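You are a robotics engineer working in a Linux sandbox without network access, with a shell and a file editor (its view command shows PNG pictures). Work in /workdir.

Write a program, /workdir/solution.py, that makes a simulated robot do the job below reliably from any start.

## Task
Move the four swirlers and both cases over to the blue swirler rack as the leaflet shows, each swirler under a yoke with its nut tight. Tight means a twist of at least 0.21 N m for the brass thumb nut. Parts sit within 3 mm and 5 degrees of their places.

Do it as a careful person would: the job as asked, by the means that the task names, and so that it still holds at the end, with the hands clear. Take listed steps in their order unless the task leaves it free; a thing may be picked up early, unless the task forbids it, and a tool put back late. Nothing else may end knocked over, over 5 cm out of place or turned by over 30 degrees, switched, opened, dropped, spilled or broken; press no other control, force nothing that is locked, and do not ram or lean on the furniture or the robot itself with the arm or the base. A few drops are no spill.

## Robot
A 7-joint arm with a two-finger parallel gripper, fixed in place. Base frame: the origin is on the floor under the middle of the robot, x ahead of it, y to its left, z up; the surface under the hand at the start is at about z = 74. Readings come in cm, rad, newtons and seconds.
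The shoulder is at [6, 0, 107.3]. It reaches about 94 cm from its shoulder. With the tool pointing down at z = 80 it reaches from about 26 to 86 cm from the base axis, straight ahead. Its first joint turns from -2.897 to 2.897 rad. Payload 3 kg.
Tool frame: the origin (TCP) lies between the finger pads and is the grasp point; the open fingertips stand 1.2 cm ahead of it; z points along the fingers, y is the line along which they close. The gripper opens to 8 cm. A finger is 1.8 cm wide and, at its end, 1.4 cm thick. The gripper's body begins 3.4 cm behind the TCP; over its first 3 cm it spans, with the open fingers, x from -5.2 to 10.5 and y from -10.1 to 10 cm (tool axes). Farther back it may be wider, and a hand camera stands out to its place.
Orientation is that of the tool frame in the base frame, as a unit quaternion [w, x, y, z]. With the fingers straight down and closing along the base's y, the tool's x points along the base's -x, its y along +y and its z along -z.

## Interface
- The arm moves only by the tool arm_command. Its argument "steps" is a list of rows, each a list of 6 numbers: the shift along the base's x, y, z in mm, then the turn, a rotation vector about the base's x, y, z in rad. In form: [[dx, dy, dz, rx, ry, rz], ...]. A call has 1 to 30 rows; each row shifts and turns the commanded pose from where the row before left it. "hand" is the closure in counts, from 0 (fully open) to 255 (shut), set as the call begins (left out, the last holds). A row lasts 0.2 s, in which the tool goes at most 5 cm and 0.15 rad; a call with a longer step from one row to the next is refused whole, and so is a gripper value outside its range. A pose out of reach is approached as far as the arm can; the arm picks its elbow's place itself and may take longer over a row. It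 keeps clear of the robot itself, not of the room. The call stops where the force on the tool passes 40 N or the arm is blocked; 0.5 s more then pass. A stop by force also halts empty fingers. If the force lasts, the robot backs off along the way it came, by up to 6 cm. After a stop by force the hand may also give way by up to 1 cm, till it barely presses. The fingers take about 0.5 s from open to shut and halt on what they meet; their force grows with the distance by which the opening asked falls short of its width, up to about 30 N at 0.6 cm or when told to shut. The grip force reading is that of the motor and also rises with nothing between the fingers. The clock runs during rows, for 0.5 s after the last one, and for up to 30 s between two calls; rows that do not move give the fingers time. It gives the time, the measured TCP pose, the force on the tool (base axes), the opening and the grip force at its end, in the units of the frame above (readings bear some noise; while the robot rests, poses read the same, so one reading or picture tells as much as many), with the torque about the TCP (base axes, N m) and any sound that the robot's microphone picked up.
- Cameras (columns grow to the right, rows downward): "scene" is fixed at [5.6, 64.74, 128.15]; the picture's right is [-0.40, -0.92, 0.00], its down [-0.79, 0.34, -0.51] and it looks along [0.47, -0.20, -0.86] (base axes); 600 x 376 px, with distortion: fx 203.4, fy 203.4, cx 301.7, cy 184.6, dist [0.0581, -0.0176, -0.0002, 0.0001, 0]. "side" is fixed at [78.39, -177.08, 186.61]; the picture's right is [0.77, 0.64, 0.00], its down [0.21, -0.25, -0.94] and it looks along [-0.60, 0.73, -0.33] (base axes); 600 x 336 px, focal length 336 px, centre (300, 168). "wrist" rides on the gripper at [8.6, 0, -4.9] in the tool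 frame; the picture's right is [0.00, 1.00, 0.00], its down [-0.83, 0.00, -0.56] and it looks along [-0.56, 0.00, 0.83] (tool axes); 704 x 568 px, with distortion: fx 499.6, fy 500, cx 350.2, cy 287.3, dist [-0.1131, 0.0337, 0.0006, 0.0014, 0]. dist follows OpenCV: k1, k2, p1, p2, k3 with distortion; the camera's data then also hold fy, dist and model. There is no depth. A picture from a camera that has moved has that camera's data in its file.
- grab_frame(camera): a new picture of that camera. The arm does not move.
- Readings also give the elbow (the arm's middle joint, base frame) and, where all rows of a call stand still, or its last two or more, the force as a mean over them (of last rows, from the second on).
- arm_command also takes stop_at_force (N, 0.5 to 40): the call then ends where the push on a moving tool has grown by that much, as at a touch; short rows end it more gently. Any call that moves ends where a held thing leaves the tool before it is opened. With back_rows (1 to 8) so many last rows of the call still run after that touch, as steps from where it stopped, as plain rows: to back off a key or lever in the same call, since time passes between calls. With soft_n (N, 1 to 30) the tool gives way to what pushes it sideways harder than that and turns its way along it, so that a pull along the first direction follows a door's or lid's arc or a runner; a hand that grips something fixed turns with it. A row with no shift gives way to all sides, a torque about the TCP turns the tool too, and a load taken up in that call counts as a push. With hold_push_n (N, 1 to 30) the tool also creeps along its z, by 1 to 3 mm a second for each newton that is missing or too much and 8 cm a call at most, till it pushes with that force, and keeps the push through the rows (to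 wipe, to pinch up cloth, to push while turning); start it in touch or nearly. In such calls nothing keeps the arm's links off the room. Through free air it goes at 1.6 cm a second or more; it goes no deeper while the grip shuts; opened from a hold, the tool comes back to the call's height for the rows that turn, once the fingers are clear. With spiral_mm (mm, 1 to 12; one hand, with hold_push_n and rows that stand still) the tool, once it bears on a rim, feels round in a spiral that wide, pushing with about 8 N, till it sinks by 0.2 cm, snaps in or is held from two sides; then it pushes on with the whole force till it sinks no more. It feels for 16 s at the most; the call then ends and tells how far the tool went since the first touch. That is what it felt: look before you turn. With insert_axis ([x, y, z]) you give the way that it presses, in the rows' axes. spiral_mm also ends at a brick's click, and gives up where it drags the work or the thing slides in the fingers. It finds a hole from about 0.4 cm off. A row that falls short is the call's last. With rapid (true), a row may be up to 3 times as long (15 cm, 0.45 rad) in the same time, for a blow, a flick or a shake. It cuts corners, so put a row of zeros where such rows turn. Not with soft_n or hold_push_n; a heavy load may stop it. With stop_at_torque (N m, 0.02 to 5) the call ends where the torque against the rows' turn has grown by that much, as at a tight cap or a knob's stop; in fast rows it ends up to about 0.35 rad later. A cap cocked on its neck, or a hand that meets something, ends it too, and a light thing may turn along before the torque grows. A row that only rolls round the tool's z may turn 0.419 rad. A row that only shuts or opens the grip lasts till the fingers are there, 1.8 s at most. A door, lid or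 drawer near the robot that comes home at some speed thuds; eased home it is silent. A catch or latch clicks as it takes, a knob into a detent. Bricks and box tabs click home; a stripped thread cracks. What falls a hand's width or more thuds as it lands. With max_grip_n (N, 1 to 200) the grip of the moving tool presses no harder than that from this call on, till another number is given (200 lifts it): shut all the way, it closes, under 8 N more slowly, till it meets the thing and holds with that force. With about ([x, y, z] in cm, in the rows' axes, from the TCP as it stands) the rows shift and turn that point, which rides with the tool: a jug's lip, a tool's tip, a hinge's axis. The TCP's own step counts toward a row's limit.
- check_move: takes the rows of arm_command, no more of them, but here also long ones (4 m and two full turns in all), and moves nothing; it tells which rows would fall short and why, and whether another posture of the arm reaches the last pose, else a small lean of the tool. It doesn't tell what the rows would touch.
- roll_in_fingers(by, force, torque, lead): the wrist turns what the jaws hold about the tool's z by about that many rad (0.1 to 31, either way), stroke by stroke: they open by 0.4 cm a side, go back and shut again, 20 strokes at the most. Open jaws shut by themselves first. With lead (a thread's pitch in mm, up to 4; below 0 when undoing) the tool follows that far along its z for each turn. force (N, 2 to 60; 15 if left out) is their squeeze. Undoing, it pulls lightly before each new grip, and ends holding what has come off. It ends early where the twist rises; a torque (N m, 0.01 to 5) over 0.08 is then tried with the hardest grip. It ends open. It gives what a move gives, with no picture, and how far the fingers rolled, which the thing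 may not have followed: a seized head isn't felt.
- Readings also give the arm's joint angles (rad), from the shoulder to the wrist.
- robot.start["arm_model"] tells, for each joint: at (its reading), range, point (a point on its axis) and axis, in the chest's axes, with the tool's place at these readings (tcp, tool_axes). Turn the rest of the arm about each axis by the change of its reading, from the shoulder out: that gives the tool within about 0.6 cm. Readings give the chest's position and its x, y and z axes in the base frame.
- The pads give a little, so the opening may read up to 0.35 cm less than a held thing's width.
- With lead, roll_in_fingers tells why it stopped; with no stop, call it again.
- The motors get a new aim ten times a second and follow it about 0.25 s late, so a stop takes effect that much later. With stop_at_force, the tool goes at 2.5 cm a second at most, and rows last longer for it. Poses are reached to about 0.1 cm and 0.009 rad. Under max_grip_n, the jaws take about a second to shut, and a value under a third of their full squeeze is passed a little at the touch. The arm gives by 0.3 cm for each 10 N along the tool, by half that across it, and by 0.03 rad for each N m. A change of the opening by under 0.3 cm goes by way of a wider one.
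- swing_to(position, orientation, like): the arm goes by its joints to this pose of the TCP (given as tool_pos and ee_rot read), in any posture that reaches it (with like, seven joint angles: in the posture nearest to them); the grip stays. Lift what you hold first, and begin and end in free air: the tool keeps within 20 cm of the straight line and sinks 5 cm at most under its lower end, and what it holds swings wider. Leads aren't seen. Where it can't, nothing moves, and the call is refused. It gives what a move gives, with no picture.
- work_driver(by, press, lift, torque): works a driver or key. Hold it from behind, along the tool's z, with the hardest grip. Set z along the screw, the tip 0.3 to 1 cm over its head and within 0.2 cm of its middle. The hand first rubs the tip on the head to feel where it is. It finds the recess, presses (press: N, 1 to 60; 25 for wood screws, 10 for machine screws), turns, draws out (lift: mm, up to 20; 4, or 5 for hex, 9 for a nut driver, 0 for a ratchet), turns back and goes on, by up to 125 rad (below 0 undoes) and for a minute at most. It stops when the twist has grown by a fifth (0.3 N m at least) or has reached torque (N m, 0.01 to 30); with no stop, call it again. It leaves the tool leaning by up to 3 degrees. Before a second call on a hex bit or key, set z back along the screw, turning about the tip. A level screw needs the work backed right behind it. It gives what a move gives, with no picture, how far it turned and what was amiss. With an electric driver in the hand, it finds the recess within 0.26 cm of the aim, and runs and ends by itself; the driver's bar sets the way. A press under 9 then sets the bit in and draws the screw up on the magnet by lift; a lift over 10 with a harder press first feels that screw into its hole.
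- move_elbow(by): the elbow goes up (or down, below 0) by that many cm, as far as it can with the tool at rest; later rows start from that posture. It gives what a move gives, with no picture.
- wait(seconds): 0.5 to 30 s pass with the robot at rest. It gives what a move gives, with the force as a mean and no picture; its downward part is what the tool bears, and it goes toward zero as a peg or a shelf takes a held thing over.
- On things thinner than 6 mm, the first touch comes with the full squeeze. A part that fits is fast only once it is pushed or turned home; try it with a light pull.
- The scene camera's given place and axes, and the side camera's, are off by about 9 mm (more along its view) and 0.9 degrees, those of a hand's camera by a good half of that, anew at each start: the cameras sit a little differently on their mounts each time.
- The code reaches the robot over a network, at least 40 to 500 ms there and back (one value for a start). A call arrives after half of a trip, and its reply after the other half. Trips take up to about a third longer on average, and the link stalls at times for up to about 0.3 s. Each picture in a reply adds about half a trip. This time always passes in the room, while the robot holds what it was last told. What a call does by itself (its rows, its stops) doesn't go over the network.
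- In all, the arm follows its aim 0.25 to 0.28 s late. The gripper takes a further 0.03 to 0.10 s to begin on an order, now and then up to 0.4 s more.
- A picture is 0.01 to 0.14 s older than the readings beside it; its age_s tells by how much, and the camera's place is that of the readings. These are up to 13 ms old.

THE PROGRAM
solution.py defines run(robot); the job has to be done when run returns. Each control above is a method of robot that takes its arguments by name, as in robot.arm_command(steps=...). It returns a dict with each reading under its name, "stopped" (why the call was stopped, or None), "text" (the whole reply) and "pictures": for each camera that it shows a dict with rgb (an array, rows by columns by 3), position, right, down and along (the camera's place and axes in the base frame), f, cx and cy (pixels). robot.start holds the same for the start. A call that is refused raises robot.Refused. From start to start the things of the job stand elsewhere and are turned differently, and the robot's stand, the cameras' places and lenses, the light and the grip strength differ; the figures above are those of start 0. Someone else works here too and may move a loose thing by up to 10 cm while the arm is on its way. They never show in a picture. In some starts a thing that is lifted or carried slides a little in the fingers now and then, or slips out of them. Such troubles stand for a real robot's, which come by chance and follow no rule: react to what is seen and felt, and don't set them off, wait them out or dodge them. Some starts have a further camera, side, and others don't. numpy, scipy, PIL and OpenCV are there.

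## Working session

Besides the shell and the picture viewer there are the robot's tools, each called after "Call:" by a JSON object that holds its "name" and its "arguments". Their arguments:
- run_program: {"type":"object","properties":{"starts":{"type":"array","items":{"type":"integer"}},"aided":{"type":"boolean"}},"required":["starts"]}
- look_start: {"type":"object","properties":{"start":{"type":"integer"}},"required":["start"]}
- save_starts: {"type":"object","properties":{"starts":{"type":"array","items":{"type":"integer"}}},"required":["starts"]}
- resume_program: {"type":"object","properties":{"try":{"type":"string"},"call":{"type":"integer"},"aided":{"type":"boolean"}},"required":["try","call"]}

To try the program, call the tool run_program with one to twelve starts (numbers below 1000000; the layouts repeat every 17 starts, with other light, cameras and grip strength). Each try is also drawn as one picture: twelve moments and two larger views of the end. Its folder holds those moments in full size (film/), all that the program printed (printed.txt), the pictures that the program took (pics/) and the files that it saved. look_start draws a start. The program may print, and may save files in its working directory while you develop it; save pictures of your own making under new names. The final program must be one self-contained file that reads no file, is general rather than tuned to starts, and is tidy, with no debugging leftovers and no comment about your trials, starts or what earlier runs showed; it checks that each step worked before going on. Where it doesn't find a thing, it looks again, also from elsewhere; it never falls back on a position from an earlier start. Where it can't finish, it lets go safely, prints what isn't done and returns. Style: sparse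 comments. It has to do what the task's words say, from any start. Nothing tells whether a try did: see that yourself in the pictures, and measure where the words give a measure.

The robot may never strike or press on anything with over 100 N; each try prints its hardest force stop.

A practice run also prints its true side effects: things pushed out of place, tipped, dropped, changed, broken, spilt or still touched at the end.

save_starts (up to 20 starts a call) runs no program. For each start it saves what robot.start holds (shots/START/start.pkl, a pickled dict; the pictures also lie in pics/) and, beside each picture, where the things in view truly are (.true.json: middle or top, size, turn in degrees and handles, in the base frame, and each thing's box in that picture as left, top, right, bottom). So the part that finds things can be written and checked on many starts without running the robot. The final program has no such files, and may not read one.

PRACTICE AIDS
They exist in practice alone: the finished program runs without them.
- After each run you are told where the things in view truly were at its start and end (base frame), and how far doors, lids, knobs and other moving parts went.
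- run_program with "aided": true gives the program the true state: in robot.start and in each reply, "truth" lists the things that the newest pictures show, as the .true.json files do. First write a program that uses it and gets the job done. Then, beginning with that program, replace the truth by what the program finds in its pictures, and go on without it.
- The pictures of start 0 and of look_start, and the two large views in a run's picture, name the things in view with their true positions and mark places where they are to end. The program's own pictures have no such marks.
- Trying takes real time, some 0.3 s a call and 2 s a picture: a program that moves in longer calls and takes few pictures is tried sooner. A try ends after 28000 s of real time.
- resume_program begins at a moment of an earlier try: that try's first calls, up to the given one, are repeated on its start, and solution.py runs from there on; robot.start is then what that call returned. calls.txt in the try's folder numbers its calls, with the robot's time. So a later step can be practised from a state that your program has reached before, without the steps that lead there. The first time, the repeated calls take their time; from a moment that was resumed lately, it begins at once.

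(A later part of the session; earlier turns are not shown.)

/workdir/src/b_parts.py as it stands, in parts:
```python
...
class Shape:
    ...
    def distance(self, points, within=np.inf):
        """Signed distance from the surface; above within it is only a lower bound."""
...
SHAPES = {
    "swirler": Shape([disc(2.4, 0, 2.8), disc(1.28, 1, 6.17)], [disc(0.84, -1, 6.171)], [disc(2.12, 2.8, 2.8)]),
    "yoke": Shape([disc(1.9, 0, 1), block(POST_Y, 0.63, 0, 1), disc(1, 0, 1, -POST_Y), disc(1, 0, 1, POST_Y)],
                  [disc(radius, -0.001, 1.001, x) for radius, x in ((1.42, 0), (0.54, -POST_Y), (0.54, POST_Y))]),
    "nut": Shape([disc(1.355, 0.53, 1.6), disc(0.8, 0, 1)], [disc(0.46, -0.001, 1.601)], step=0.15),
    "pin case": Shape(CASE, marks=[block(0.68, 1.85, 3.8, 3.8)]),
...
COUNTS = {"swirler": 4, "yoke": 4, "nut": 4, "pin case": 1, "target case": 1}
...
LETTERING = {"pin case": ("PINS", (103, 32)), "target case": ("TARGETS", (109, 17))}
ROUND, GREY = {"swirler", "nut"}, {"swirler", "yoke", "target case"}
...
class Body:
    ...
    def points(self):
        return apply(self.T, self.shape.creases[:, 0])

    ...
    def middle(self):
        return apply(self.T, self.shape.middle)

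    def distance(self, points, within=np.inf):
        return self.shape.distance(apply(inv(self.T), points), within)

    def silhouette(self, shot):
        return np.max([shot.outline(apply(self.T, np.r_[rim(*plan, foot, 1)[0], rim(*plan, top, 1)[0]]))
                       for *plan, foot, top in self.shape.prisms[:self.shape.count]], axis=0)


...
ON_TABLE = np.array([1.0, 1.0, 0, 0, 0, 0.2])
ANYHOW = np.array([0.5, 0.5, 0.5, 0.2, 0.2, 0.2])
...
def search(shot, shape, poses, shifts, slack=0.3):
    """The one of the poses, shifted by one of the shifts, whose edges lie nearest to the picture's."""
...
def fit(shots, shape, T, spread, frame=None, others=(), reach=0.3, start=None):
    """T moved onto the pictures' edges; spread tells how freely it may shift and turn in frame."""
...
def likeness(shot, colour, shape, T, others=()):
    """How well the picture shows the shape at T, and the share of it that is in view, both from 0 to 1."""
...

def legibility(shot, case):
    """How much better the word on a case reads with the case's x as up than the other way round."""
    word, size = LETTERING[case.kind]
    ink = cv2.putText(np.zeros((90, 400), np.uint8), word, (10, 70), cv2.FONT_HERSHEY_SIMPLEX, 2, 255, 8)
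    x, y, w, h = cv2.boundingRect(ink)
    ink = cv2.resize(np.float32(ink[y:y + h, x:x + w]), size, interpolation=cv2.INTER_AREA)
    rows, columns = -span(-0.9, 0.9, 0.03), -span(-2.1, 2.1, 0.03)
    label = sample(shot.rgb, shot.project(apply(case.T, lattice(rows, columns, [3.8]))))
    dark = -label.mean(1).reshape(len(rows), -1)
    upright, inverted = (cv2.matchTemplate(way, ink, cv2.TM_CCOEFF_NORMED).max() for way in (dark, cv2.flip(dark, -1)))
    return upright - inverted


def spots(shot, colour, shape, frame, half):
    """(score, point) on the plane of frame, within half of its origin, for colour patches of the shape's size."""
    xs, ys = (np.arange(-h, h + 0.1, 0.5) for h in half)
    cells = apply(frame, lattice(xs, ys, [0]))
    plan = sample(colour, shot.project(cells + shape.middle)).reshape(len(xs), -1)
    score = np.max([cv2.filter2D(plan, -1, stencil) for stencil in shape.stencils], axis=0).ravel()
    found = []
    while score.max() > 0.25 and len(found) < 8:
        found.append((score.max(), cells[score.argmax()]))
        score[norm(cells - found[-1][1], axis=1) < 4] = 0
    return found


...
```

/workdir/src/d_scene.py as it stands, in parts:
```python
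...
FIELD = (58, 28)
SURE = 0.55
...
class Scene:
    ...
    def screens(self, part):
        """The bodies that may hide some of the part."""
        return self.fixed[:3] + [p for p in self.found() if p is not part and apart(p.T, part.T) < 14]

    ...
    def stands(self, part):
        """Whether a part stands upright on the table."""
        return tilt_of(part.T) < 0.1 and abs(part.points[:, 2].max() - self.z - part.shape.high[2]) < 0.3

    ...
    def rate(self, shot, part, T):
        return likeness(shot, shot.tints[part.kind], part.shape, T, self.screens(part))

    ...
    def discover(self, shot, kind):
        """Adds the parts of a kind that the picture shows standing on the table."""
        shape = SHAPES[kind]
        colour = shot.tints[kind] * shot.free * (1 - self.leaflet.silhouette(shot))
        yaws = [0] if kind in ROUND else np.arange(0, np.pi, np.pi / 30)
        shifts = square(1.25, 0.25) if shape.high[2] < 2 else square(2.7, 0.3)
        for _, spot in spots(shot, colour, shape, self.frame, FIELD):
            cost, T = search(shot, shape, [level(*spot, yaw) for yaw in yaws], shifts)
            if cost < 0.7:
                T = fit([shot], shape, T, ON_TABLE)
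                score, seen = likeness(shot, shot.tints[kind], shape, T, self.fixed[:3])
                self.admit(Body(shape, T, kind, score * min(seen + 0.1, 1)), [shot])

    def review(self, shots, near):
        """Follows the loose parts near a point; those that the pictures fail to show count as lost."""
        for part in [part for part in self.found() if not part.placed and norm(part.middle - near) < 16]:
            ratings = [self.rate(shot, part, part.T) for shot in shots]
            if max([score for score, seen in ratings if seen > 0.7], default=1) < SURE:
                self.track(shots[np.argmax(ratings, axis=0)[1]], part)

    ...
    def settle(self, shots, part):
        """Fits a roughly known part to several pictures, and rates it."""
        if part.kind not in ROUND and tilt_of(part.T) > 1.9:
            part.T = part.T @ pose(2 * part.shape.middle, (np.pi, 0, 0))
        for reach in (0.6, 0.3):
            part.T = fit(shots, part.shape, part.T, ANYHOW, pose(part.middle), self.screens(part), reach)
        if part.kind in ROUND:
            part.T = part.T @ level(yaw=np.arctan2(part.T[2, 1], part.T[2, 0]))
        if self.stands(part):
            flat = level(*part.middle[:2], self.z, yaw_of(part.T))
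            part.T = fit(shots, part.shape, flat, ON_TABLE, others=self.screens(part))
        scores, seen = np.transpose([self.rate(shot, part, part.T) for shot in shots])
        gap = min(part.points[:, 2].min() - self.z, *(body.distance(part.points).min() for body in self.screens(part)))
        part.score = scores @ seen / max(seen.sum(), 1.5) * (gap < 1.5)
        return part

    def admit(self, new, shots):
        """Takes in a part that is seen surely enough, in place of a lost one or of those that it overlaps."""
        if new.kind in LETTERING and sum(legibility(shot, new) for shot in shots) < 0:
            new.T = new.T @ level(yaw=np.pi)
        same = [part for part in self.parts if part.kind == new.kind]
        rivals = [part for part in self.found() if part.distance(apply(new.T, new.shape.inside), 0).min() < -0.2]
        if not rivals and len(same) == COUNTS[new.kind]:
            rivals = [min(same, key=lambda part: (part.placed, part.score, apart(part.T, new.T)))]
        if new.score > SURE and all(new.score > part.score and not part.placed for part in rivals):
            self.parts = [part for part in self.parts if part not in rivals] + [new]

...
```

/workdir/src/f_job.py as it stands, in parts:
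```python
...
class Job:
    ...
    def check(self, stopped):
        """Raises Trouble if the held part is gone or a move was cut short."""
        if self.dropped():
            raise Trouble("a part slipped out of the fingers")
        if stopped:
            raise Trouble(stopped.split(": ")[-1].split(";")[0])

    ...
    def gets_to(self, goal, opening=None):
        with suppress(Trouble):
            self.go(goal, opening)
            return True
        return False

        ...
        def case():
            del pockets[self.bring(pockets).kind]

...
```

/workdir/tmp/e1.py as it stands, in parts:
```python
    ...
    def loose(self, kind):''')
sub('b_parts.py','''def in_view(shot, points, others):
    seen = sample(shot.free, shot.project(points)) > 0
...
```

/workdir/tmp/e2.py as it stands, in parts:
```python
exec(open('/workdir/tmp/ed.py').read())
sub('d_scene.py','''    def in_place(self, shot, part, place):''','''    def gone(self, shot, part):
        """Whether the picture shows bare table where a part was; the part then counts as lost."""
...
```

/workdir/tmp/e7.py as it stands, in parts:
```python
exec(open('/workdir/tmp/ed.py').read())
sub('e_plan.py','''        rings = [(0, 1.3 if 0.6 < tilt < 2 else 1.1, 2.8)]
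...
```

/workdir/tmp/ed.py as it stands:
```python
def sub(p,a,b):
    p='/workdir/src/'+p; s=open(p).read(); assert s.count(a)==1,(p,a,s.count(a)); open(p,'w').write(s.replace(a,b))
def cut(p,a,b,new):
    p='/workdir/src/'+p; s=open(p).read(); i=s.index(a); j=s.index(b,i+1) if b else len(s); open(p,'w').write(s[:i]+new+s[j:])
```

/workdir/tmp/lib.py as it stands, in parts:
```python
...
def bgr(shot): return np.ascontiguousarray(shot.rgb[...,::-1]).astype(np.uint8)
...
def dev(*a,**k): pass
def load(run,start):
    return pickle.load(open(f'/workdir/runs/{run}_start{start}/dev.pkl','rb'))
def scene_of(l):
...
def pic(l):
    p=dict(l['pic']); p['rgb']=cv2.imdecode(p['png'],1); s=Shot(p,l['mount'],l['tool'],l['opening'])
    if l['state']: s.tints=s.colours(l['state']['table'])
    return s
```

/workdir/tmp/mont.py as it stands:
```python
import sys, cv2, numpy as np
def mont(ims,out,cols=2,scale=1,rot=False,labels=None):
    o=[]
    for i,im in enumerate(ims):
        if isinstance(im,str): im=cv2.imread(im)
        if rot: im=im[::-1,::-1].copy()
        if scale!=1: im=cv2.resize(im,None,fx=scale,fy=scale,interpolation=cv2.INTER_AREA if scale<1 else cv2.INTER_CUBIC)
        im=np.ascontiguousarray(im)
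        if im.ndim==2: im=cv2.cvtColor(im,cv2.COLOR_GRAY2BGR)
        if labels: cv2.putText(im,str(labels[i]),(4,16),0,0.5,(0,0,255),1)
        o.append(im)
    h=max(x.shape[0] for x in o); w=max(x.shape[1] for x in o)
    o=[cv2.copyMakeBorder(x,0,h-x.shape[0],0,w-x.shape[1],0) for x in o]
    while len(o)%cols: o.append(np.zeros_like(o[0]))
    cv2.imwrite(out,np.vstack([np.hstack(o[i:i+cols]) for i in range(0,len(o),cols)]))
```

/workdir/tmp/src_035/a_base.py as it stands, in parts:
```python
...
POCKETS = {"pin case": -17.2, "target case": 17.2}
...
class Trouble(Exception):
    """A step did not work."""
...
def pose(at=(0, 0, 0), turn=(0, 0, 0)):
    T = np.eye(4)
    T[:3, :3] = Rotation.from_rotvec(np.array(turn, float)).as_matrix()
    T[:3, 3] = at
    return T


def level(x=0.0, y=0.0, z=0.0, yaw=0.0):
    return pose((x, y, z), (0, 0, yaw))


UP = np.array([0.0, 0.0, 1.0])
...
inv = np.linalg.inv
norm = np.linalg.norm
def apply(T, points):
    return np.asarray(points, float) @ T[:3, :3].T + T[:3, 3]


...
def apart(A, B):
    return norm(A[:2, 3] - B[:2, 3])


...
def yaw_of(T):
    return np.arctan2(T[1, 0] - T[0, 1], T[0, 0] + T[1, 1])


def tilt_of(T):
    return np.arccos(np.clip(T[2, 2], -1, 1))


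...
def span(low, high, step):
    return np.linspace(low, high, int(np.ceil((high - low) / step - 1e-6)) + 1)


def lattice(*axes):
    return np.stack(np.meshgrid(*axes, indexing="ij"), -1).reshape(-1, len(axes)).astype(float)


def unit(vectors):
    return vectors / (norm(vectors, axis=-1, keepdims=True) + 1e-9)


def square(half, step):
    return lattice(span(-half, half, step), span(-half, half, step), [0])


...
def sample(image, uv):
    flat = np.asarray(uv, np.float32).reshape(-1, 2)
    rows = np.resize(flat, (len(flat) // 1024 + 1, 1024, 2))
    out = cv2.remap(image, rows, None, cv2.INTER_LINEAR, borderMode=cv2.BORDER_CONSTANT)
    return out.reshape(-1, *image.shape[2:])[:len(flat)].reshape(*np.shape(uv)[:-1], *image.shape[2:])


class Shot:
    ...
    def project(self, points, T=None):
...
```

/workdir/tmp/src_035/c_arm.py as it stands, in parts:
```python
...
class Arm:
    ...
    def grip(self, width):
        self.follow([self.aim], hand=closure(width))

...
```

View /workdir/tmp/o.png

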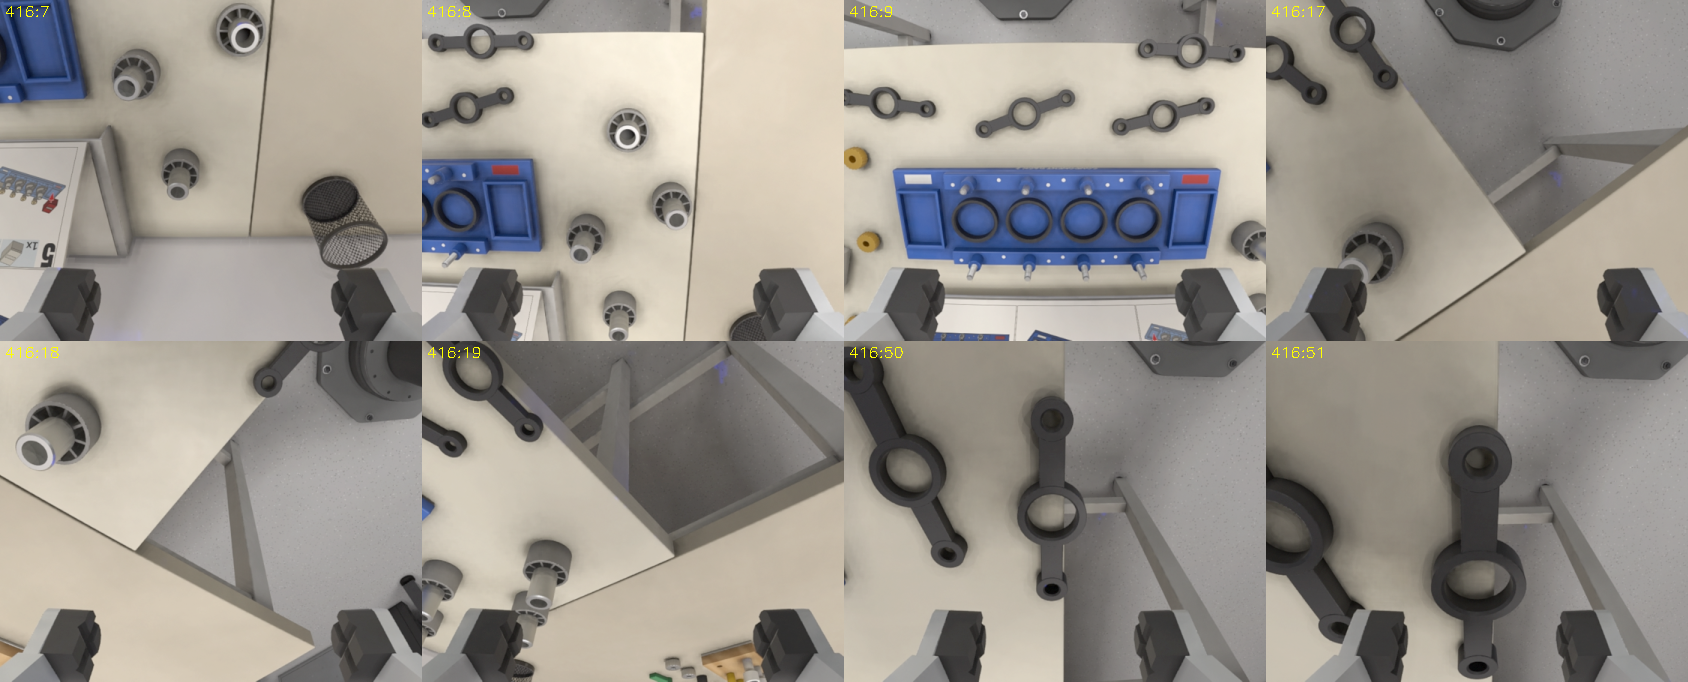

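```bash
cd /workdir && cat > tmp/t49.py <<'E'
exec(open('/workdir/tmp/lib.py').read())
D=load('036','416'); ims=[]; sc=scene_of(D['pics'][12]); sc.parts=[]
true=np.array([10.1,45.8,74]); sh=SHAPES['yoke']
for i in (8,9,12,13,14):
    s=pic(D['pics'][i]); colour=s.tints['yoke']*s.free*(1-sc.leaflet.silhouette(s))
    print(i,[(round(float(a),2),round(float(norm(p-true)),1)) for a,p in spots(s,colour,sh,sc.frame,FIELD)])
    T=fit([s],sh,level(*true,np.radians(-46)),ON_TABLE); print('  ',likeness(s,s.tints['yoke'],sh,T))
    ims.append(np.vstack([cv2.resize(bgr(s),None,fx=.5,fy=.5),cv2.resize(np.uint8(np.dstack([colour*255]*3)),None,fx=.5,fy=.5)]))
cv2.imwrite('tmp/o.png',np.hstack(ims))
E
python3 tmp/t49.py
```

```text
8 [(0.63, 7.9), (0.56, 2.3), (0.37, 24.2), (0.36, 2.8), (0.36, 54.1), (0.36, 5.7), (0.34, 58.1), (0.28, 51.2)]
   (np.float64(0.933154053015751), np.float64(1.0))
9 [(0.78, 37.0), (0.76, 20.8), (0.63, 7.7), (0.56, 3.3), (0.54, 7.0), (0.45, 7.0), (0.44, 26.9), (0.42, 17.5)]
   (np.float64(0.8700240552494761), np.float64(1.0))
12 [(0.39, 54.5), (0.37, 58.4), (0.31, 40.6), (0.28, 65.9), (0.27, 56.4), (0.26, 27.1)]
   (0.0, 0.0)
13 [(0.74, 15.7), (0.62, 7.9), (0.47, 22.2), (0.41, 27.8), (0.4, 9.2), (0.38, 0.2), (0.31, 41.5), (0.28, 12.9)]
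   (np.float64(0.838220277169949), np.float64(0.5153846153846153))
14 [(0.77, 37.0), (0.75, 20.4), (0.65, 7.7), (0.61, 24.9), (0.52, 6.2), (0.48, 8.0), (0.45, 13.7), (0.43, 3.9)]
   (np.float64(0.9204793028322439), np.float64(0.67578125))
```

View /workdir/tmp/o.png

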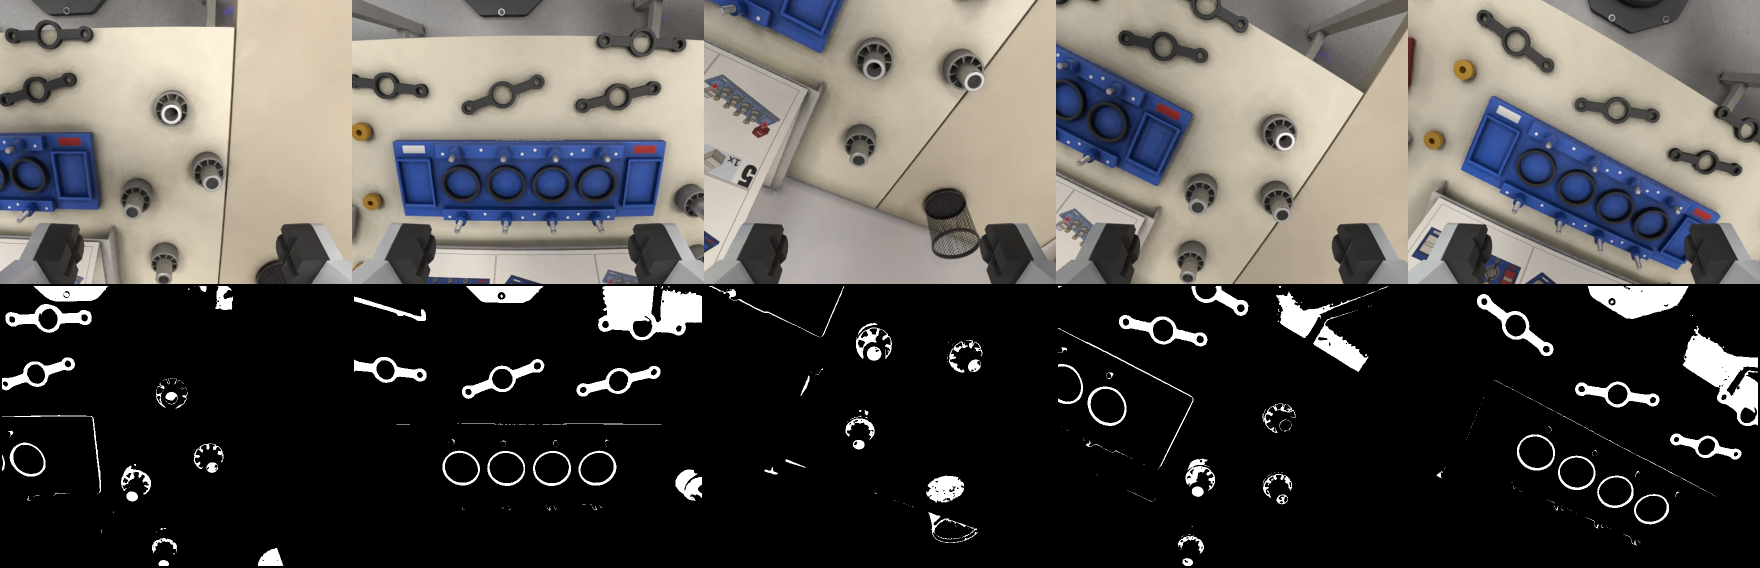

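```bash
cd /workdir && python3 - <<'E'
exec(open('tmp/ed.py').read())
cut('d_scene.py','''        shifts = square(1.25, 0.25) if shape''','''
    def review(''','''        for _, spot in spots(shot, colour, shape, self.frame, FIELD):
            for shifts in (square(1.25, 0.25) if shape.high[2] < 2 else square(2.7, 0.3), square(3.9, 0.3)):
                cost, T = search(shot, shape, [level(*spot, yaw) for yaw in yaws], shifts)
                if cost < 0.7:
                    T = fit([shot], shape, T, ON_TABLE)
                    score, seen = likeness(shot, shot.tints[kind], shape, T, self.fixed[:3])
                    self.admit(Body(shape, T, kind, score * min(seen + 0.1, 1)), [shot])
                    if score > 0.75:
                        break
''')
cut('d_scene.py','''        """Fits a roughly known part''','''
    def admit(''','''        """Fits a roughly known part to several pictures, and rates it."""
        def rating(T):
            scores, seen = np.transpose([self.rate(shot, part, T) for shot in shots])
            return scores @ seen / max(seen.sum(), 1.5)

        if part.kind not in ROUND and tilt_of(part.T) > 1.9:
            part.T = part.T @ pose(2 * part.shape.middle, (np.pi, 0, 0))
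        for reach in (0.6, 0.3):
            part.T = fit(shots, part.shape, part.T, ANYHOW, pose(part.middle), self.screens(part), reach)
        if part.kind in ROUND:
            part.T = part.T @ level(yaw=np.arctan2(part.T[2, 1], part.T[2, 0]))
        if tilt_of(part.T) < 0.3 and part.T[2, 3] < self.z + 1:
            flat = level(*part.middle[:2], self.z, yaw_of(part.T))
            flat = fit(shots, part.shape, flat, ON_TABLE, others=self.screens(part), reach=0.4)
            if self.stands(part) or rating(flat) > rating(part.T):
                part.T = flat
        gap = min(part.points[:, 2].min() - self.z, *(body.distance(part.points).min() for body in self.screens(part)))
        part.score = rating(part.T) * (gap < 1.5)
        return part
''')
E
cat > tmp/t50.py <<'E'
exec(open('/workdir/tmp/lib.py').read())
import multiprocessing as mp,glob,time
def one(f):
    run,st=f.split('/')[1].split('_start'); D=load(run,st)
    if len(D['pics'])<14 or not all(l.get('state') for l in D['pics'][7:13]): return None
    ref=next((l for l in D['pics'][12:] if len(l['state']['parts'])==14),None)
    if ref is None: return None
    S=[pic(l) for l in D['pics'][7:12]]; sc=scene_of(D['pics'][12]); sc.parts=[]; log=[]; ad=sc.admit
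    sc.admit=lambda new,shots:(log.append(new),ad(new,shots))
    t0=time.time()
    for s,k in itertools.product(S,COUNTS): sc.discover(s,k)
    ok=lambda p:any(k==p.kind and apart(T,p.T)<1 for k,T,*_ in ref['state']['parts'])
    false=max([p for p in log if not ok(p) and not any(apart(T,p.T)<3 for k,T,*_ in ref['state']['parts'])],key=lambda p:p.score)
    return run,st,round(time.time()-t0),sum(map(ok,sc.parts)),round(min(p.score for p in sc.parts),2),round(false.score,2),false.kind,apply(inv(sc.rack.T),false.middle).round()
fs=[f for f in sorted(glob.glob('runs/*/dev.pkl')) if int(f[5:8])>=27]
print(len(fs))
with mp.Pool(2) as P: R=[r for r in P.imap(one,fs[-50:]) if r]
print(len(R),'time',np.mean([r[2] for r in R]),'least true',min(r[4] for r in R))
for r in R:
    if r[3]<14 or r[5]>0.5 or r[4]<0.72: print(*r)
E
export OMP_NUM_THREADS=1 OPENBLAS_NUM_THREADS=1; time python3 tmp/t50.py
```

```text
58
48 time 20.854166666666668 least true 0.57
027 97 20 14 0.68 0.38 yoke [-53.  24.   0.]
029 207 21 14 0.76 0.51 yoke [-54.  23.   0.]
029 213 20 14 0.57 0.42 swirler [-53.  21.   3.]
030 105 22 14 0.69 0.43 yoke [-53.  23.   0.]
030 110 22 14 0.77 0.51 yoke [-53.  25.   0.]
030 75 24 14 0.69 0.46 swirler [-51.  19.   3.]
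034 118 20 13 0.74 0.47 swirler [-53.  20.   3.]
035 403 21 14 0.68 0.38 target case [46. -7.  2.]
035 414 19 14 0.68 0.4 swirler [-53.  20.   3.]
036 421 21 14 0.82 0.51 swirler [-53.  20.   3.]
036 423 21 14 0.57 0.5 swirler [-53.  20.   3.]
real	8m24.686s
user	16m32.728s
sys	0m2.796s
```

```bash
cd /workdir && cat > tmp/t51.py <<'E'
exec(open('/workdir/tmp/lib.py').read())
import multiprocessing as mp,glob,time
def one(a):
    run,st=a.split(':'); D=load(run,st)
    ref=next((l for l in D['pics'][12:] if len(l['state']['parts'])==14),None)
    S=[pic(l) for l in D['pics'][7:12]]; sc=scene_of(D['pics'][12]); sc.parts=[]; log=[]; ad=sc.admit
    sc.admit=lambda new,shots:(log.append(new),ad(new,shots))
    for s,k in itertools.product(S,COUNTS): sc.discover(s,k)
    ok=lambda p:any(k==p.kind and apart(T,p.T)<1 for k,T,*_ in ref['state']['parts'])
    R=lambda T:(inv(sc.rack.T)@T)[:2,3].round(1)
    return (a,'low',[(p.kind,R(p.T),round(p.score,2)) for p in sc.parts if p.score<0.7],'ref',[(k,R(T),round(s,2)) for k,T,s,*_ in ref['state']['parts'] if s<0.7 or not any(p.kind==k and apart(T,p.T)<1 for p in sc.parts)],
      'false',[(p.kind,round(p.score,2),[round(apart(q.T,p.T),1) for q in sc.pots]) for p in log if not ok(p) and p.score>0.42 and R(p.T)[0]<-45])
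with mp.Pool(2) as P:
    for r in P.imap(one,['029:213','036:423','034:118','029:207','030:110','036:421']): print(str(r).replace('np.float64','').replace('array',''))
E
export OMP_NUM_THREADS=1 OPENBLAS_NUM_THREADS=1; time python3 tmp/t51.py
```

```text
('029:213', 'low', [('swirler', ([-29.7,  -4.7]), (0.57)), ('target case', ([32.8, 22.1]), (0.69))], 'ref', [('swirler', ([-29.7,  -4.7]), (0.63))], 'false', [('swirler', (0.42), [(1.8)])])
('036:423', 'low', [('yoke', ([ 28.3, -15. ]), (0.57))], 'ref', [('yoke', ([ 28.3, -15. ]), (0.59))], 'false', [('swirler', (0.5), [(2.6)]), ('swirler', (0.5), [(2.6)])])
('034:118', 'low', [], 'ref', [('swirler', ([-36.4, -16.8]), (0.58))], 'false', [('swirler', (0.47), [(2.2)]), ('swirler', (0.47), [(2.2)])])
('029:207', 'low', [], 'ref', [], 'false', [('swirler', (0.46), [(2.2)]), ('swirler', (0.44), [(1.4)]), ('yoke', (0.45), [(3.2)]), ('yoke', (0.51), [(2.2)])])
('030:110', 'low', [], 'ref', [], 'false', [('swirler', (0.46), [(1.8)]), ('yoke', (0.51), [(3.0)]), ('yoke', (0.44), [(2.2)]), ('yoke', (0.43), [(2.0)])])
('036:421', 'low', [], 'ref', [], 'false', [('swirler', (0.51), [(2.2)]), ('swirler', (0.44), [(1.9)]), ('yoke', (0.44), [(2.0)])])
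real	1m6.376s
user	2m5.194s
sys	0m0.676s
```

```bash
cd /workdir && python3 - <<'E'
exec(open('tmp/ed.py').read())
cut('b_parts.py','def legibility(','def spots(','''def legibility(shot, kind, T):
    """Above 0 if the picture shows the word on a case at T, below 0 if it should do so but doesn't."""
    rows, columns = -span(-0.9, 0.9, 0.03), -span(-2.1, 2.1, 0.03)
    uv = shot.project(apply(T, lattice(rows, columns, [3.8]))).reshape(len(rows), -1, 2)
    if unit(apply(inv(T), shot.T[:3, 3]) - 3.8 * UP)[2] < 0.3 or sample(shot.free, uv).mean() < 0.8:
        return 0.0
    word, size = LETTERING[kind]
    ink = cv2.putText(np.zeros((90, 400), np.uint8), word, (10, 70), cv2.FONT_HERSHEY_SIMPLEX, 2, 255, 8)
    x, y, w, h = cv2.boundingRect(ink)
    ink = cv2.resize(np.float32(ink[y:y + h, x:x + w]), size, interpolation=cv2.INTER_AREA)
    return cv2.matchTemplate(-sample(shot.rgb, uv).mean(2), ink, cv2.TM_CCOEFF_NORMED).max() - 0.4


def read_off(shots, case, axes):
    """A case's pose, turned half round about one of its axes if that agrees better with its word."""
    middle = case.shape.middle
    poses = [case.T] + [case.T @ pose(middle, np.pi * axis) @ pose(-middle) for axis in axes]
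    return max(poses, key=lambda T: sum(legibility(shot, case.kind, T) for shot in shots))


''')
sub('d_scene.py','''        if new.kind in LETTERING and sum(legibility(shot, new) for shot in shots) < 0:
            new.T = new.T @ level(yaw=np.pi)
''','''        if new.score <= SURE or any(apart(pot.T, new.T) < 4.5 for pot in self.pots):
            return
        if new.kind in LETTERING:
            new.T = read_off(shots, new, [UP])
''')
sub('d_scene.py','if new.score > SURE and all(new.score','if all(new.score')
sub('d_scene.py','''pose(part.middle), self.screens(part), reach)
''','''pose(part.middle), self.screens(part), reach)
            if part.kind in LETTERING:
                part.T = read_off(shots, part, np.eye(3))
''')
E
cat > tmp/x_dc.py <<'E'

_put = Job.put
_rg = np.random.default_rng()
def put(self, base, place, depth):
    done = self.__dict__.setdefault("done", [])
    if self.part.kind in POCKETS and depth and done.count(self.part.kind) < 2:
        done.append(self.part.kind)
        at = (np.sign(place[0, 3]) * _rg.uniform(20.8, 22.0), _rg.uniform(-4, 1), _rg.uniform(3.4, 6))
        T = place.copy(); T[:3, 3] = at
        if self.gets_to(base.T @ T @ inv(self.held)):
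            dev("DROP", at)
            self.arm.grip(8); self.arm.grip(0)
        self.check(None)
        if not self.part: raise Trouble("gone")
    return _put(self, base, place, depth)
Job.put = put
_steps = Job.steps
Job.steps = lambda self: (lambda s: s[:6] + s[-3:-1])(_steps(self))
E
./build.sh tmp/x_dc.py
```

```text
1927 solution.py
```

Call:
{"name": "run_program", "arguments": {"starts": [122,124,127,130,132,134], "aided": true}}

```text
start 122: the program ran to its end; ended at 569 s after 364 calls; force stops 0; side effects: sr red on the floor; picture: runs/037_start122/film.png
truly, at the start (base frame, cm): small swirler middle [12.0, 64.2, 77.1], turned -50.0 degrees; neck yoke middle [9.6, 56.0, 74.5], turned 33.0 degrees; small swirler middle [18.9, 72.6, 77.1], turned 91.0 degrees; neck yoke middle [19.9, 44.2, 74.5], turned 98.0 degrees; small swirler middle [23.9, 80.7, 77.1], turned 62.0 degrees; neck yoke middle [29.1, 33.7, 74.5], turned 62.0 degrees; small swirler middle [9.1, 74.9, 77.1], turned 9.0 degrees; neck yoke middle [43.0, 22.9, 74.5], turned 43.0 degrees; pin case middle [48.8, 25.9, 75.9], turned -130.0 degrees; target case middle [68.2, 37.4, 75.9], turned -91.0 degrees; brass thumb nut middle [56.6, 18.5, 74.8], turned 68.0 degrees; brass thumb nut middle [52.3, 31.5, 74.8], turned 12.0 degrees; brass thumb nut middle [36.4, 21.3, 74.8], turned -179.0 degrees; brass thumb nut middle [71.6, 45.8, 74.8], turned 44.0 degrees
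truly, at the end (base frame, cm): small swirler middle [42.5, 42.0, 78.6], turned -93.0 degrees; neck yoke middle [9.6, 56.0, 74.5], turned 33.0 degrees; small swirler middle [37.8, 46.8, 78.6], turned 91.0 degrees; neck yoke middle [19.9, 44.2, 74.5], turned 98.0 degrees; small swirler middle [28.1, 56.5, 78.6], turned 64.0 degrees; neck yoke middle [29.1, 33.7, 74.5], turned 62.0 degrees; small swirler middle [32.9, 51.7, 78.6], turned -10.0 degrees; neck yoke middle [43.0, 22.9, 74.5], turned 43.0 degrees; pin case middle [-15.0, 66.9, 2.2], turned 58.0 degrees; target case middle [49.4, 31.5, 77.5], turned -52.0 degrees; brass thumb nut middle [36.4, 21.3, 74.8], turned -179.0 degrees; brass thumb nut middle [71.6, 45.8, 74.8], turned 44.0 degrees; blue swirler rack middle [35.4, 49.2, 77.4], turned -45.0 degrees; leaflet middle [49.4, 63.3, 91.3], turned -45.0 degrees
Stopped: a part slipped out of the fingers. Not done: case 1, case 2.

start 124: the program ran to its end; ended at 591 s after 387 calls; force stops 0; side effects: none; picture: runs/037_start124/film.png
truly, at the start (base frame, cm): small swirler middle [19.5, 78.2, 77.1], turned -107.0 degrees; neck yoke middle [0.1, 58.0, 74.5], turned -164.0 degrees; small swirler middle [5.1, 70.4, 77.1], turned -14.0 degrees; neck yoke middle [21.1, 39.1, 74.5], turned 52.0 degrees; small swirler middle [9.9, 63.8, 77.1], turned -115.0 degrees; neck yoke middle [28.6, 27.2, 74.5], turned 88.0 degrees; small swirler middle [15.2, 69.4, 77.1], turned -139.0 degrees; neck yoke middle [37.8, 16.7, 74.5], turned -132.0 degrees; pin case middle [51.0, 19.7, 75.9], turned -41.0 degrees; target case middle [54.3, 29.8, 75.9], turned -56.0 degrees; brass thumb nut middle [69.6, 26.5, 74.8], turned -55.0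 degrees; brass thumb nut middle [58.5, 17.7, 74.8], turned -126.0 degrees; brass thumb nut middle [65.7, 41.1, 74.8], turned -108.0 degrees; brass thumb nut middle [39.6, 22.3, 74.8], turned 131.0 degrees
truly, at the end (base frame, cm): small swirler middle [24.6, 52.9, 78.6], turned -111.0 degrees; neck yoke middle [0.1, 58.0, 74.5], turned -164.0 degrees; small swirler middle [29.4, 48.1, 78.6], turned -37.0 degrees; neck yoke middle [21.1, 39.1, 74.5], turned 52.0 degrees; small swirler middle [39.0, 38.4, 78.6], turned -161.0 degrees; neck yoke middle [28.6, 27.2, 74.5], turned 88.0 degrees; small swirler middle [34.2, 43.3, 78.6], turned -138.0 degrees; neck yoke middle [37.8, 16.7, 74.5], turned -132.0 degrees; pin case middle [19.7, 57.8, 77.4], turned -45.0 degrees; target case middle [43.9, 33.5, 77.4], turned -46.0 degrees; brass thumb nut middle [69.6, 26.5, 74.8], turned -55.0 degrees; brass thumb nut middle [58.5, 17.7, 74.8], turned -126.0 degrees; brass thumb nut middle [65.7, 41.1, 74.8], turned -108.0 degrees; brass thumb nut middle [39.6, 22.3, 74.8], turned 131.0 degrees; blue swirler rack middle [31.8, 45.7, 77.4], turned -45.0 degrees; leaflet middle [45.9, 59.7, 91.3], turned -45.0 degrees
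All parts are in their places and the nuts are tight.

start 127: the program ran to its end; ended at 755 s after 382 calls; force stops 0; side effects: none; picture: runs/037_start127/film.png
truly, at the start (base frame, cm): small swirler middle [19.0, 70.8, 77.1], turned -81.0 degrees; neck yoke middle [10.1, 45.8, 74.5], turned -136.0 degrees; small swirler middle [8.1, 75.4, 77.1], turned -7.0 degrees; neck yoke middle [17.3, 49.2, 74.5], turned 60.0 degrees; small swirler middle [5.3, 65.0, 77.1], turned -159.0 degrees; neck yoke middle [28.8, 37.4, 74.5], turned -115.0 degrees; small swirler middle [24.8, 82.5, 77.1], turned -106.0 degrees; neck yoke middle [39.7, 24.3, 74.5], turned 36.0 degrees; pin case middle [57.2, 21.0, 75.9], turned -32.0 degrees; target case middle [64.5, 31.8, 75.9], turned -65.0 degrees; brass thumb nut middle [71.3, 40.3, 74.8], turned 163.0 degrees; brass thumb nut middle [56.7, 33.7, 74.8], turned 143.0 degrees; brass thumb nut middle [47.8, 25.7, 74.8], turned -10.0 degrees; brass thumb nut middle [50.0, 12.8, 74.8], turned 101.0 degrees; blue swirler rack middle [35.4, 49.2, 77.4], turned -45.0 degrees
truly, at the end (base frame, cm): small swirler middle [37.8, 46.8, 78.6], turned -103.0 degrees; neck yoke middle [10.1, 45.8, 74.5], turned -136.0 degrees; small swirler middle [33.0, 51.6, 78.6], turned -30.0 degrees; neck yoke middle [17.3, 49.2, 74.5], turned 60.0 degrees; small swirler middle [42.6, 42.0, 78.6], turned 164.0 degrees; neck yoke middle [28.8, 37.4, 74.5], turned -115.0 degrees; small swirler middle [28.1, 56.4, 78.6], turned -86.0 degrees; neck yoke middle [39.7, 24.3, 74.5], turned 36.0 degrees; pin case middle [23.2, 61.3, 77.4], turned -45.0 degrees; target case middle [47.5, 36.9, 77.4], turned 135.0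 degrees; brass thumb nut middle [71.3, 40.3, 74.8], turned 163.0 degrees; brass thumb nut middle [56.7, 33.7, 74.8], turned 143.0 degrees; brass thumb nut middle [47.8, 25.7, 74.8], turned -10.0 degrees; brass thumb nut middle [50.0, 12.8, 74.8], turned 101.0 degrees; blue swirler rack middle [35.4, 49.2, 77.4], turned -45.0 degrees; leaflet middle [49.4, 63.3, 91.3], turned -45.0 degrees
All parts are in their places and the nuts are tight.

start 130: the program ran to its end; ended at 655 s after 338 calls; force stops 0; side effects: none; picture: runs/037_start130/film.png
truly, at the start (base frame, cm): small swirler middle [4.7, 57.2, 77.1], turned -147.0 degrees; neck yoke middle [-6.7, 58.8, 74.5], turned 40.0 degrees; small swirler middle [-5.8, 71.0, 77.1], turned -95.0 degrees; neck yoke middle [12.4, 45.0, 74.5], turned -163.0 degrees; small swirler middle [9.9, 79.7, 77.1], turned 126.0 degrees; neck yoke middle [23.2, 35.5, 74.5], turned 44.0 degrees; small swirler middle [6.6, 66.2, 77.1], turned 28.0 degrees; neck yoke middle [35.2, 26.5, 74.5], turned 41.0 degrees; pin case middle [49.4, 21.6, 75.9], turned 93.0 degrees; target case middle [58.5, 34.4, 75.9], turned -47.0 degrees; brass thumb nut middle [34.3, 16.1, 74.8], turned 103.0 degrees; brass thumb nut middle [42.9, 29.7, 74.8], turned -145.0 degrees; brass thumb nut middle [63.2, 50.3, 74.8], turned 61.0 degrees; brass thumb nut middle [45.2, 15.5, 74.8], turned -35.0 degrees; leaflet middle [42.3, 63.3, 91.3], turned -45.0 degrees; blue swirler rack middle [28.3, 49.2, 77.4], turned -45.0 degrees
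truly, at the end (base frame, cm): small swirler middle [35.5, 42.0, 78.6], turned 169.0 degrees; neck yoke middle [-6.7, 58.8, 74.5], turned 40.0 degrees; small swirler middle [25.9, 51.6, 78.6], turned -117.0 degrees; neck yoke middle [12.4, 45.0, 74.5], turned -163.0 degrees; small swirler middle [21.1, 56.4, 78.6], turned 103.0 degrees; neck yoke middle [23.2, 35.5, 74.5], turned 44.0 degrees; small swirler middle [30.7, 46.8, 78.6], turned 7.0 degrees; neck yoke middle [35.2, 26.5, 74.5], turned 41.0 degrees; pin case middle [16.2, 61.4, 77.4], turned -45.0 degrees; target case middle [40.4, 37.2, 77.4], turned -45.0 degrees; brass thumb nut middle [34.3, 16.1, 74.8], turned 103.0 degrees; brass thumb nut middle [42.8, 29.5, 74.8], turned -146.0 degrees; brass thumb nut middle [63.2, 50.3, 74.8], turned 61.0 degrees; brass thumb nut middle [45.2, 15.5, 74.8], turned -35.0 degrees; blue swirler rack middle [28.3, 49.2, 77.4], turned -45.0 degrees; leaflet middle [42.3, 63.3, 91.3], turned -45.0 degrees
All parts are in their places and the nuts are tight.

start 132: the program ran to its end; ended at 618 s after 390 calls; force stops 0; side effects: none; picture: runs/037_start132/film.png
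truly, at the start (base frame, cm): small swirler middle [59.0, 37.2, 77.1], turned 100.0 degrees; neck yoke middle [49.4, 33.6, 74.5], turned 9.0 degrees; small swirler middle [56.3, 46.8, 77.1], turned 41.0 degrees; neck yoke middle [50.4, 16.9, 74.5], turned -3.0 degrees; small swirler middle [67.7, 36.8, 77.1], turned -115.0 degrees; neck yoke middle [49.2, 2.6, 74.5], turned 4.0 degrees; small swirler middle [80.4, 42.2, 77.1], turned 108.0 degrees; neck yoke middle [48.7, -12.3, 74.5], turned -7.0 degrees; pin case middle [58.0, -25.4, 75.9], turned 5.0 degrees; target case middle [69.6, -16.7, 75.9], turned 133.0 degrees; brass thumb nut middle [62.4, -17.4, 74.8], turned -90.0 degrees; brass thumb nut middle [65.8, -25.1, 74.8], turned 121.0 degrees; brass thumb nut middle [78.0, -15.0, 74.8], turned -25.0 degrees; brass thumb nut middle [47.7, -26.5, 74.8], turned 112.0 degrees
truly, at the end (base frame, cm): small swirler middle [64.8, -0.4, 78.6], turned 57.0 degrees; neck yoke middle [49.4, 33.6, 74.5], turned 9.0 degrees; small swirler middle [64.8, 6.4, 78.6], turned -5.0 degrees; neck yoke middle [50.4, 16.9, 74.5], turned -3.0 degrees; small swirler middle [64.8, 13.2, 78.6], turned -125.0 degrees; neck yoke middle [49.2, 2.6, 74.5], turned 4.0 degrees; small swirler middle [64.8, 20.0, 78.6], turned 108.0 degrees; neck yoke middle [48.7, -12.3, 74.5], turned -7.0 degrees; pin case middle [64.8, 26.9, 77.4], turned -90.0 degrees; target case middle [64.9, -7.5, 77.4], turned -90.0 degrees; brass thumb nut middle [62.3, -17.8, 74.8], turned -88.0 degrees; brass thumb nut middle [65.8, -25.1, 74.8], turned 121.0 degrees; brass thumb nut middle [78.0, -15.0, 74.8], turned -25.0 degrees; brass thumb nut middle [47.7, -26.5, 74.8], turned 112.0 degrees;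 blue swirler rack middle [64.8, 9.8, 77.4], turned -90.0 degrees; leaflet middle [84.7, 9.8, 91.3], turned -90.0 degrees
All parts are in their places and the nuts are tight.

start 134: the program ran to its end; ended at 683 s after 420 calls; force stops 0; side effects: none; picture: runs/037_start134/film.png
truly, at the start (base frame, cm): small swirler middle [71.8, 41.6, 77.1], turned 77.0 degrees; neck yoke middle [34.0, 35.0, 74.5], turned 14.0 degrees; small swirler middle [43.1, 39.2, 77.1], turned 14.0 degrees; neck yoke middle [34.9, 19.6, 74.5], turned -35.0 degrees; small swirler middle [50.9, 35.9, 77.1], turned 92.0 degrees; neck yoke middle [36.5, -0.1, 74.5], turned -1.0 degrees; small swirler middle [55.1, 43.0, 77.1], turned -20.0 degrees; neck yoke middle [34.7, -18.4, 74.5], turned -8.0 degrees; pin case middle [44.0, -26.7, 75.9], turned -88.0 degrees; target case middle [56.9, -22.0, 75.9], turned -107.0 degrees; brass thumb nut middle [72.7, -23.8, 74.8], turned -71.0 degrees; brass thumb nut middle [42.4, -16.6, 74.8], turned 157.0 degrees; brass thumb nut middle [57.8, -14.8, 74.8], turned -111.0 degrees; brass thumb nut middle [31.2, 3.4, 74.8], turned -7.0 degrees; leaflet middle [69.9, 8.5, 91.3], turned -90.0 degrees; blue swirler rack middle [49.8, 9.8, 77.4], turned -90.0 degrees
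truly, at the end (base frame, cm): small swirler middle [49.8, 19.9, 78.6], turned 77.0 degrees; neck yoke middle [34.0, 35.0, 74.5], turned 14.0 degrees; small swirler middle [49.7, -0.4, 78.6], turned -32.0 degrees; neck yoke middle [34.9, 19.6, 74.5], turned -35.0 degrees; small swirler middle [49.8, 6.4, 78.6], turned 70.0 degrees; neck yoke middle [36.5, -0.1, 74.5], turned -1.0 degrees; small swirler middle [49.8, 13.1, 78.6], turned -43.0 degrees; neck yoke middle [34.7, -18.4, 74.5], turned -8.0 degrees; pin case middle [49.7, 26.9, 77.4], turned -90.0 degrees; target case middle [49.7, -7.4, 77.4], turned -91.0 degrees; brass thumb nut middle [72.7, -23.8, 74.8], turned -71.0 degrees; brass thumb nut middle [42.4, -16.6, 74.8], turned 157.0 degrees; brass thumb nut middle [57.8, -14.8, 74.8], turned -111.0 degrees; brass thumb nut middle [31.2, 3.4, 74.8], turned -7.0 degrees; leaflet middle [69.9, 8.5, 91.3], turned -90.0 degrees; blue swirler rack middle [49.8, 9.8, 77.4], turned -90.0 degrees
All parts are in their places and the nuts are tight.
```

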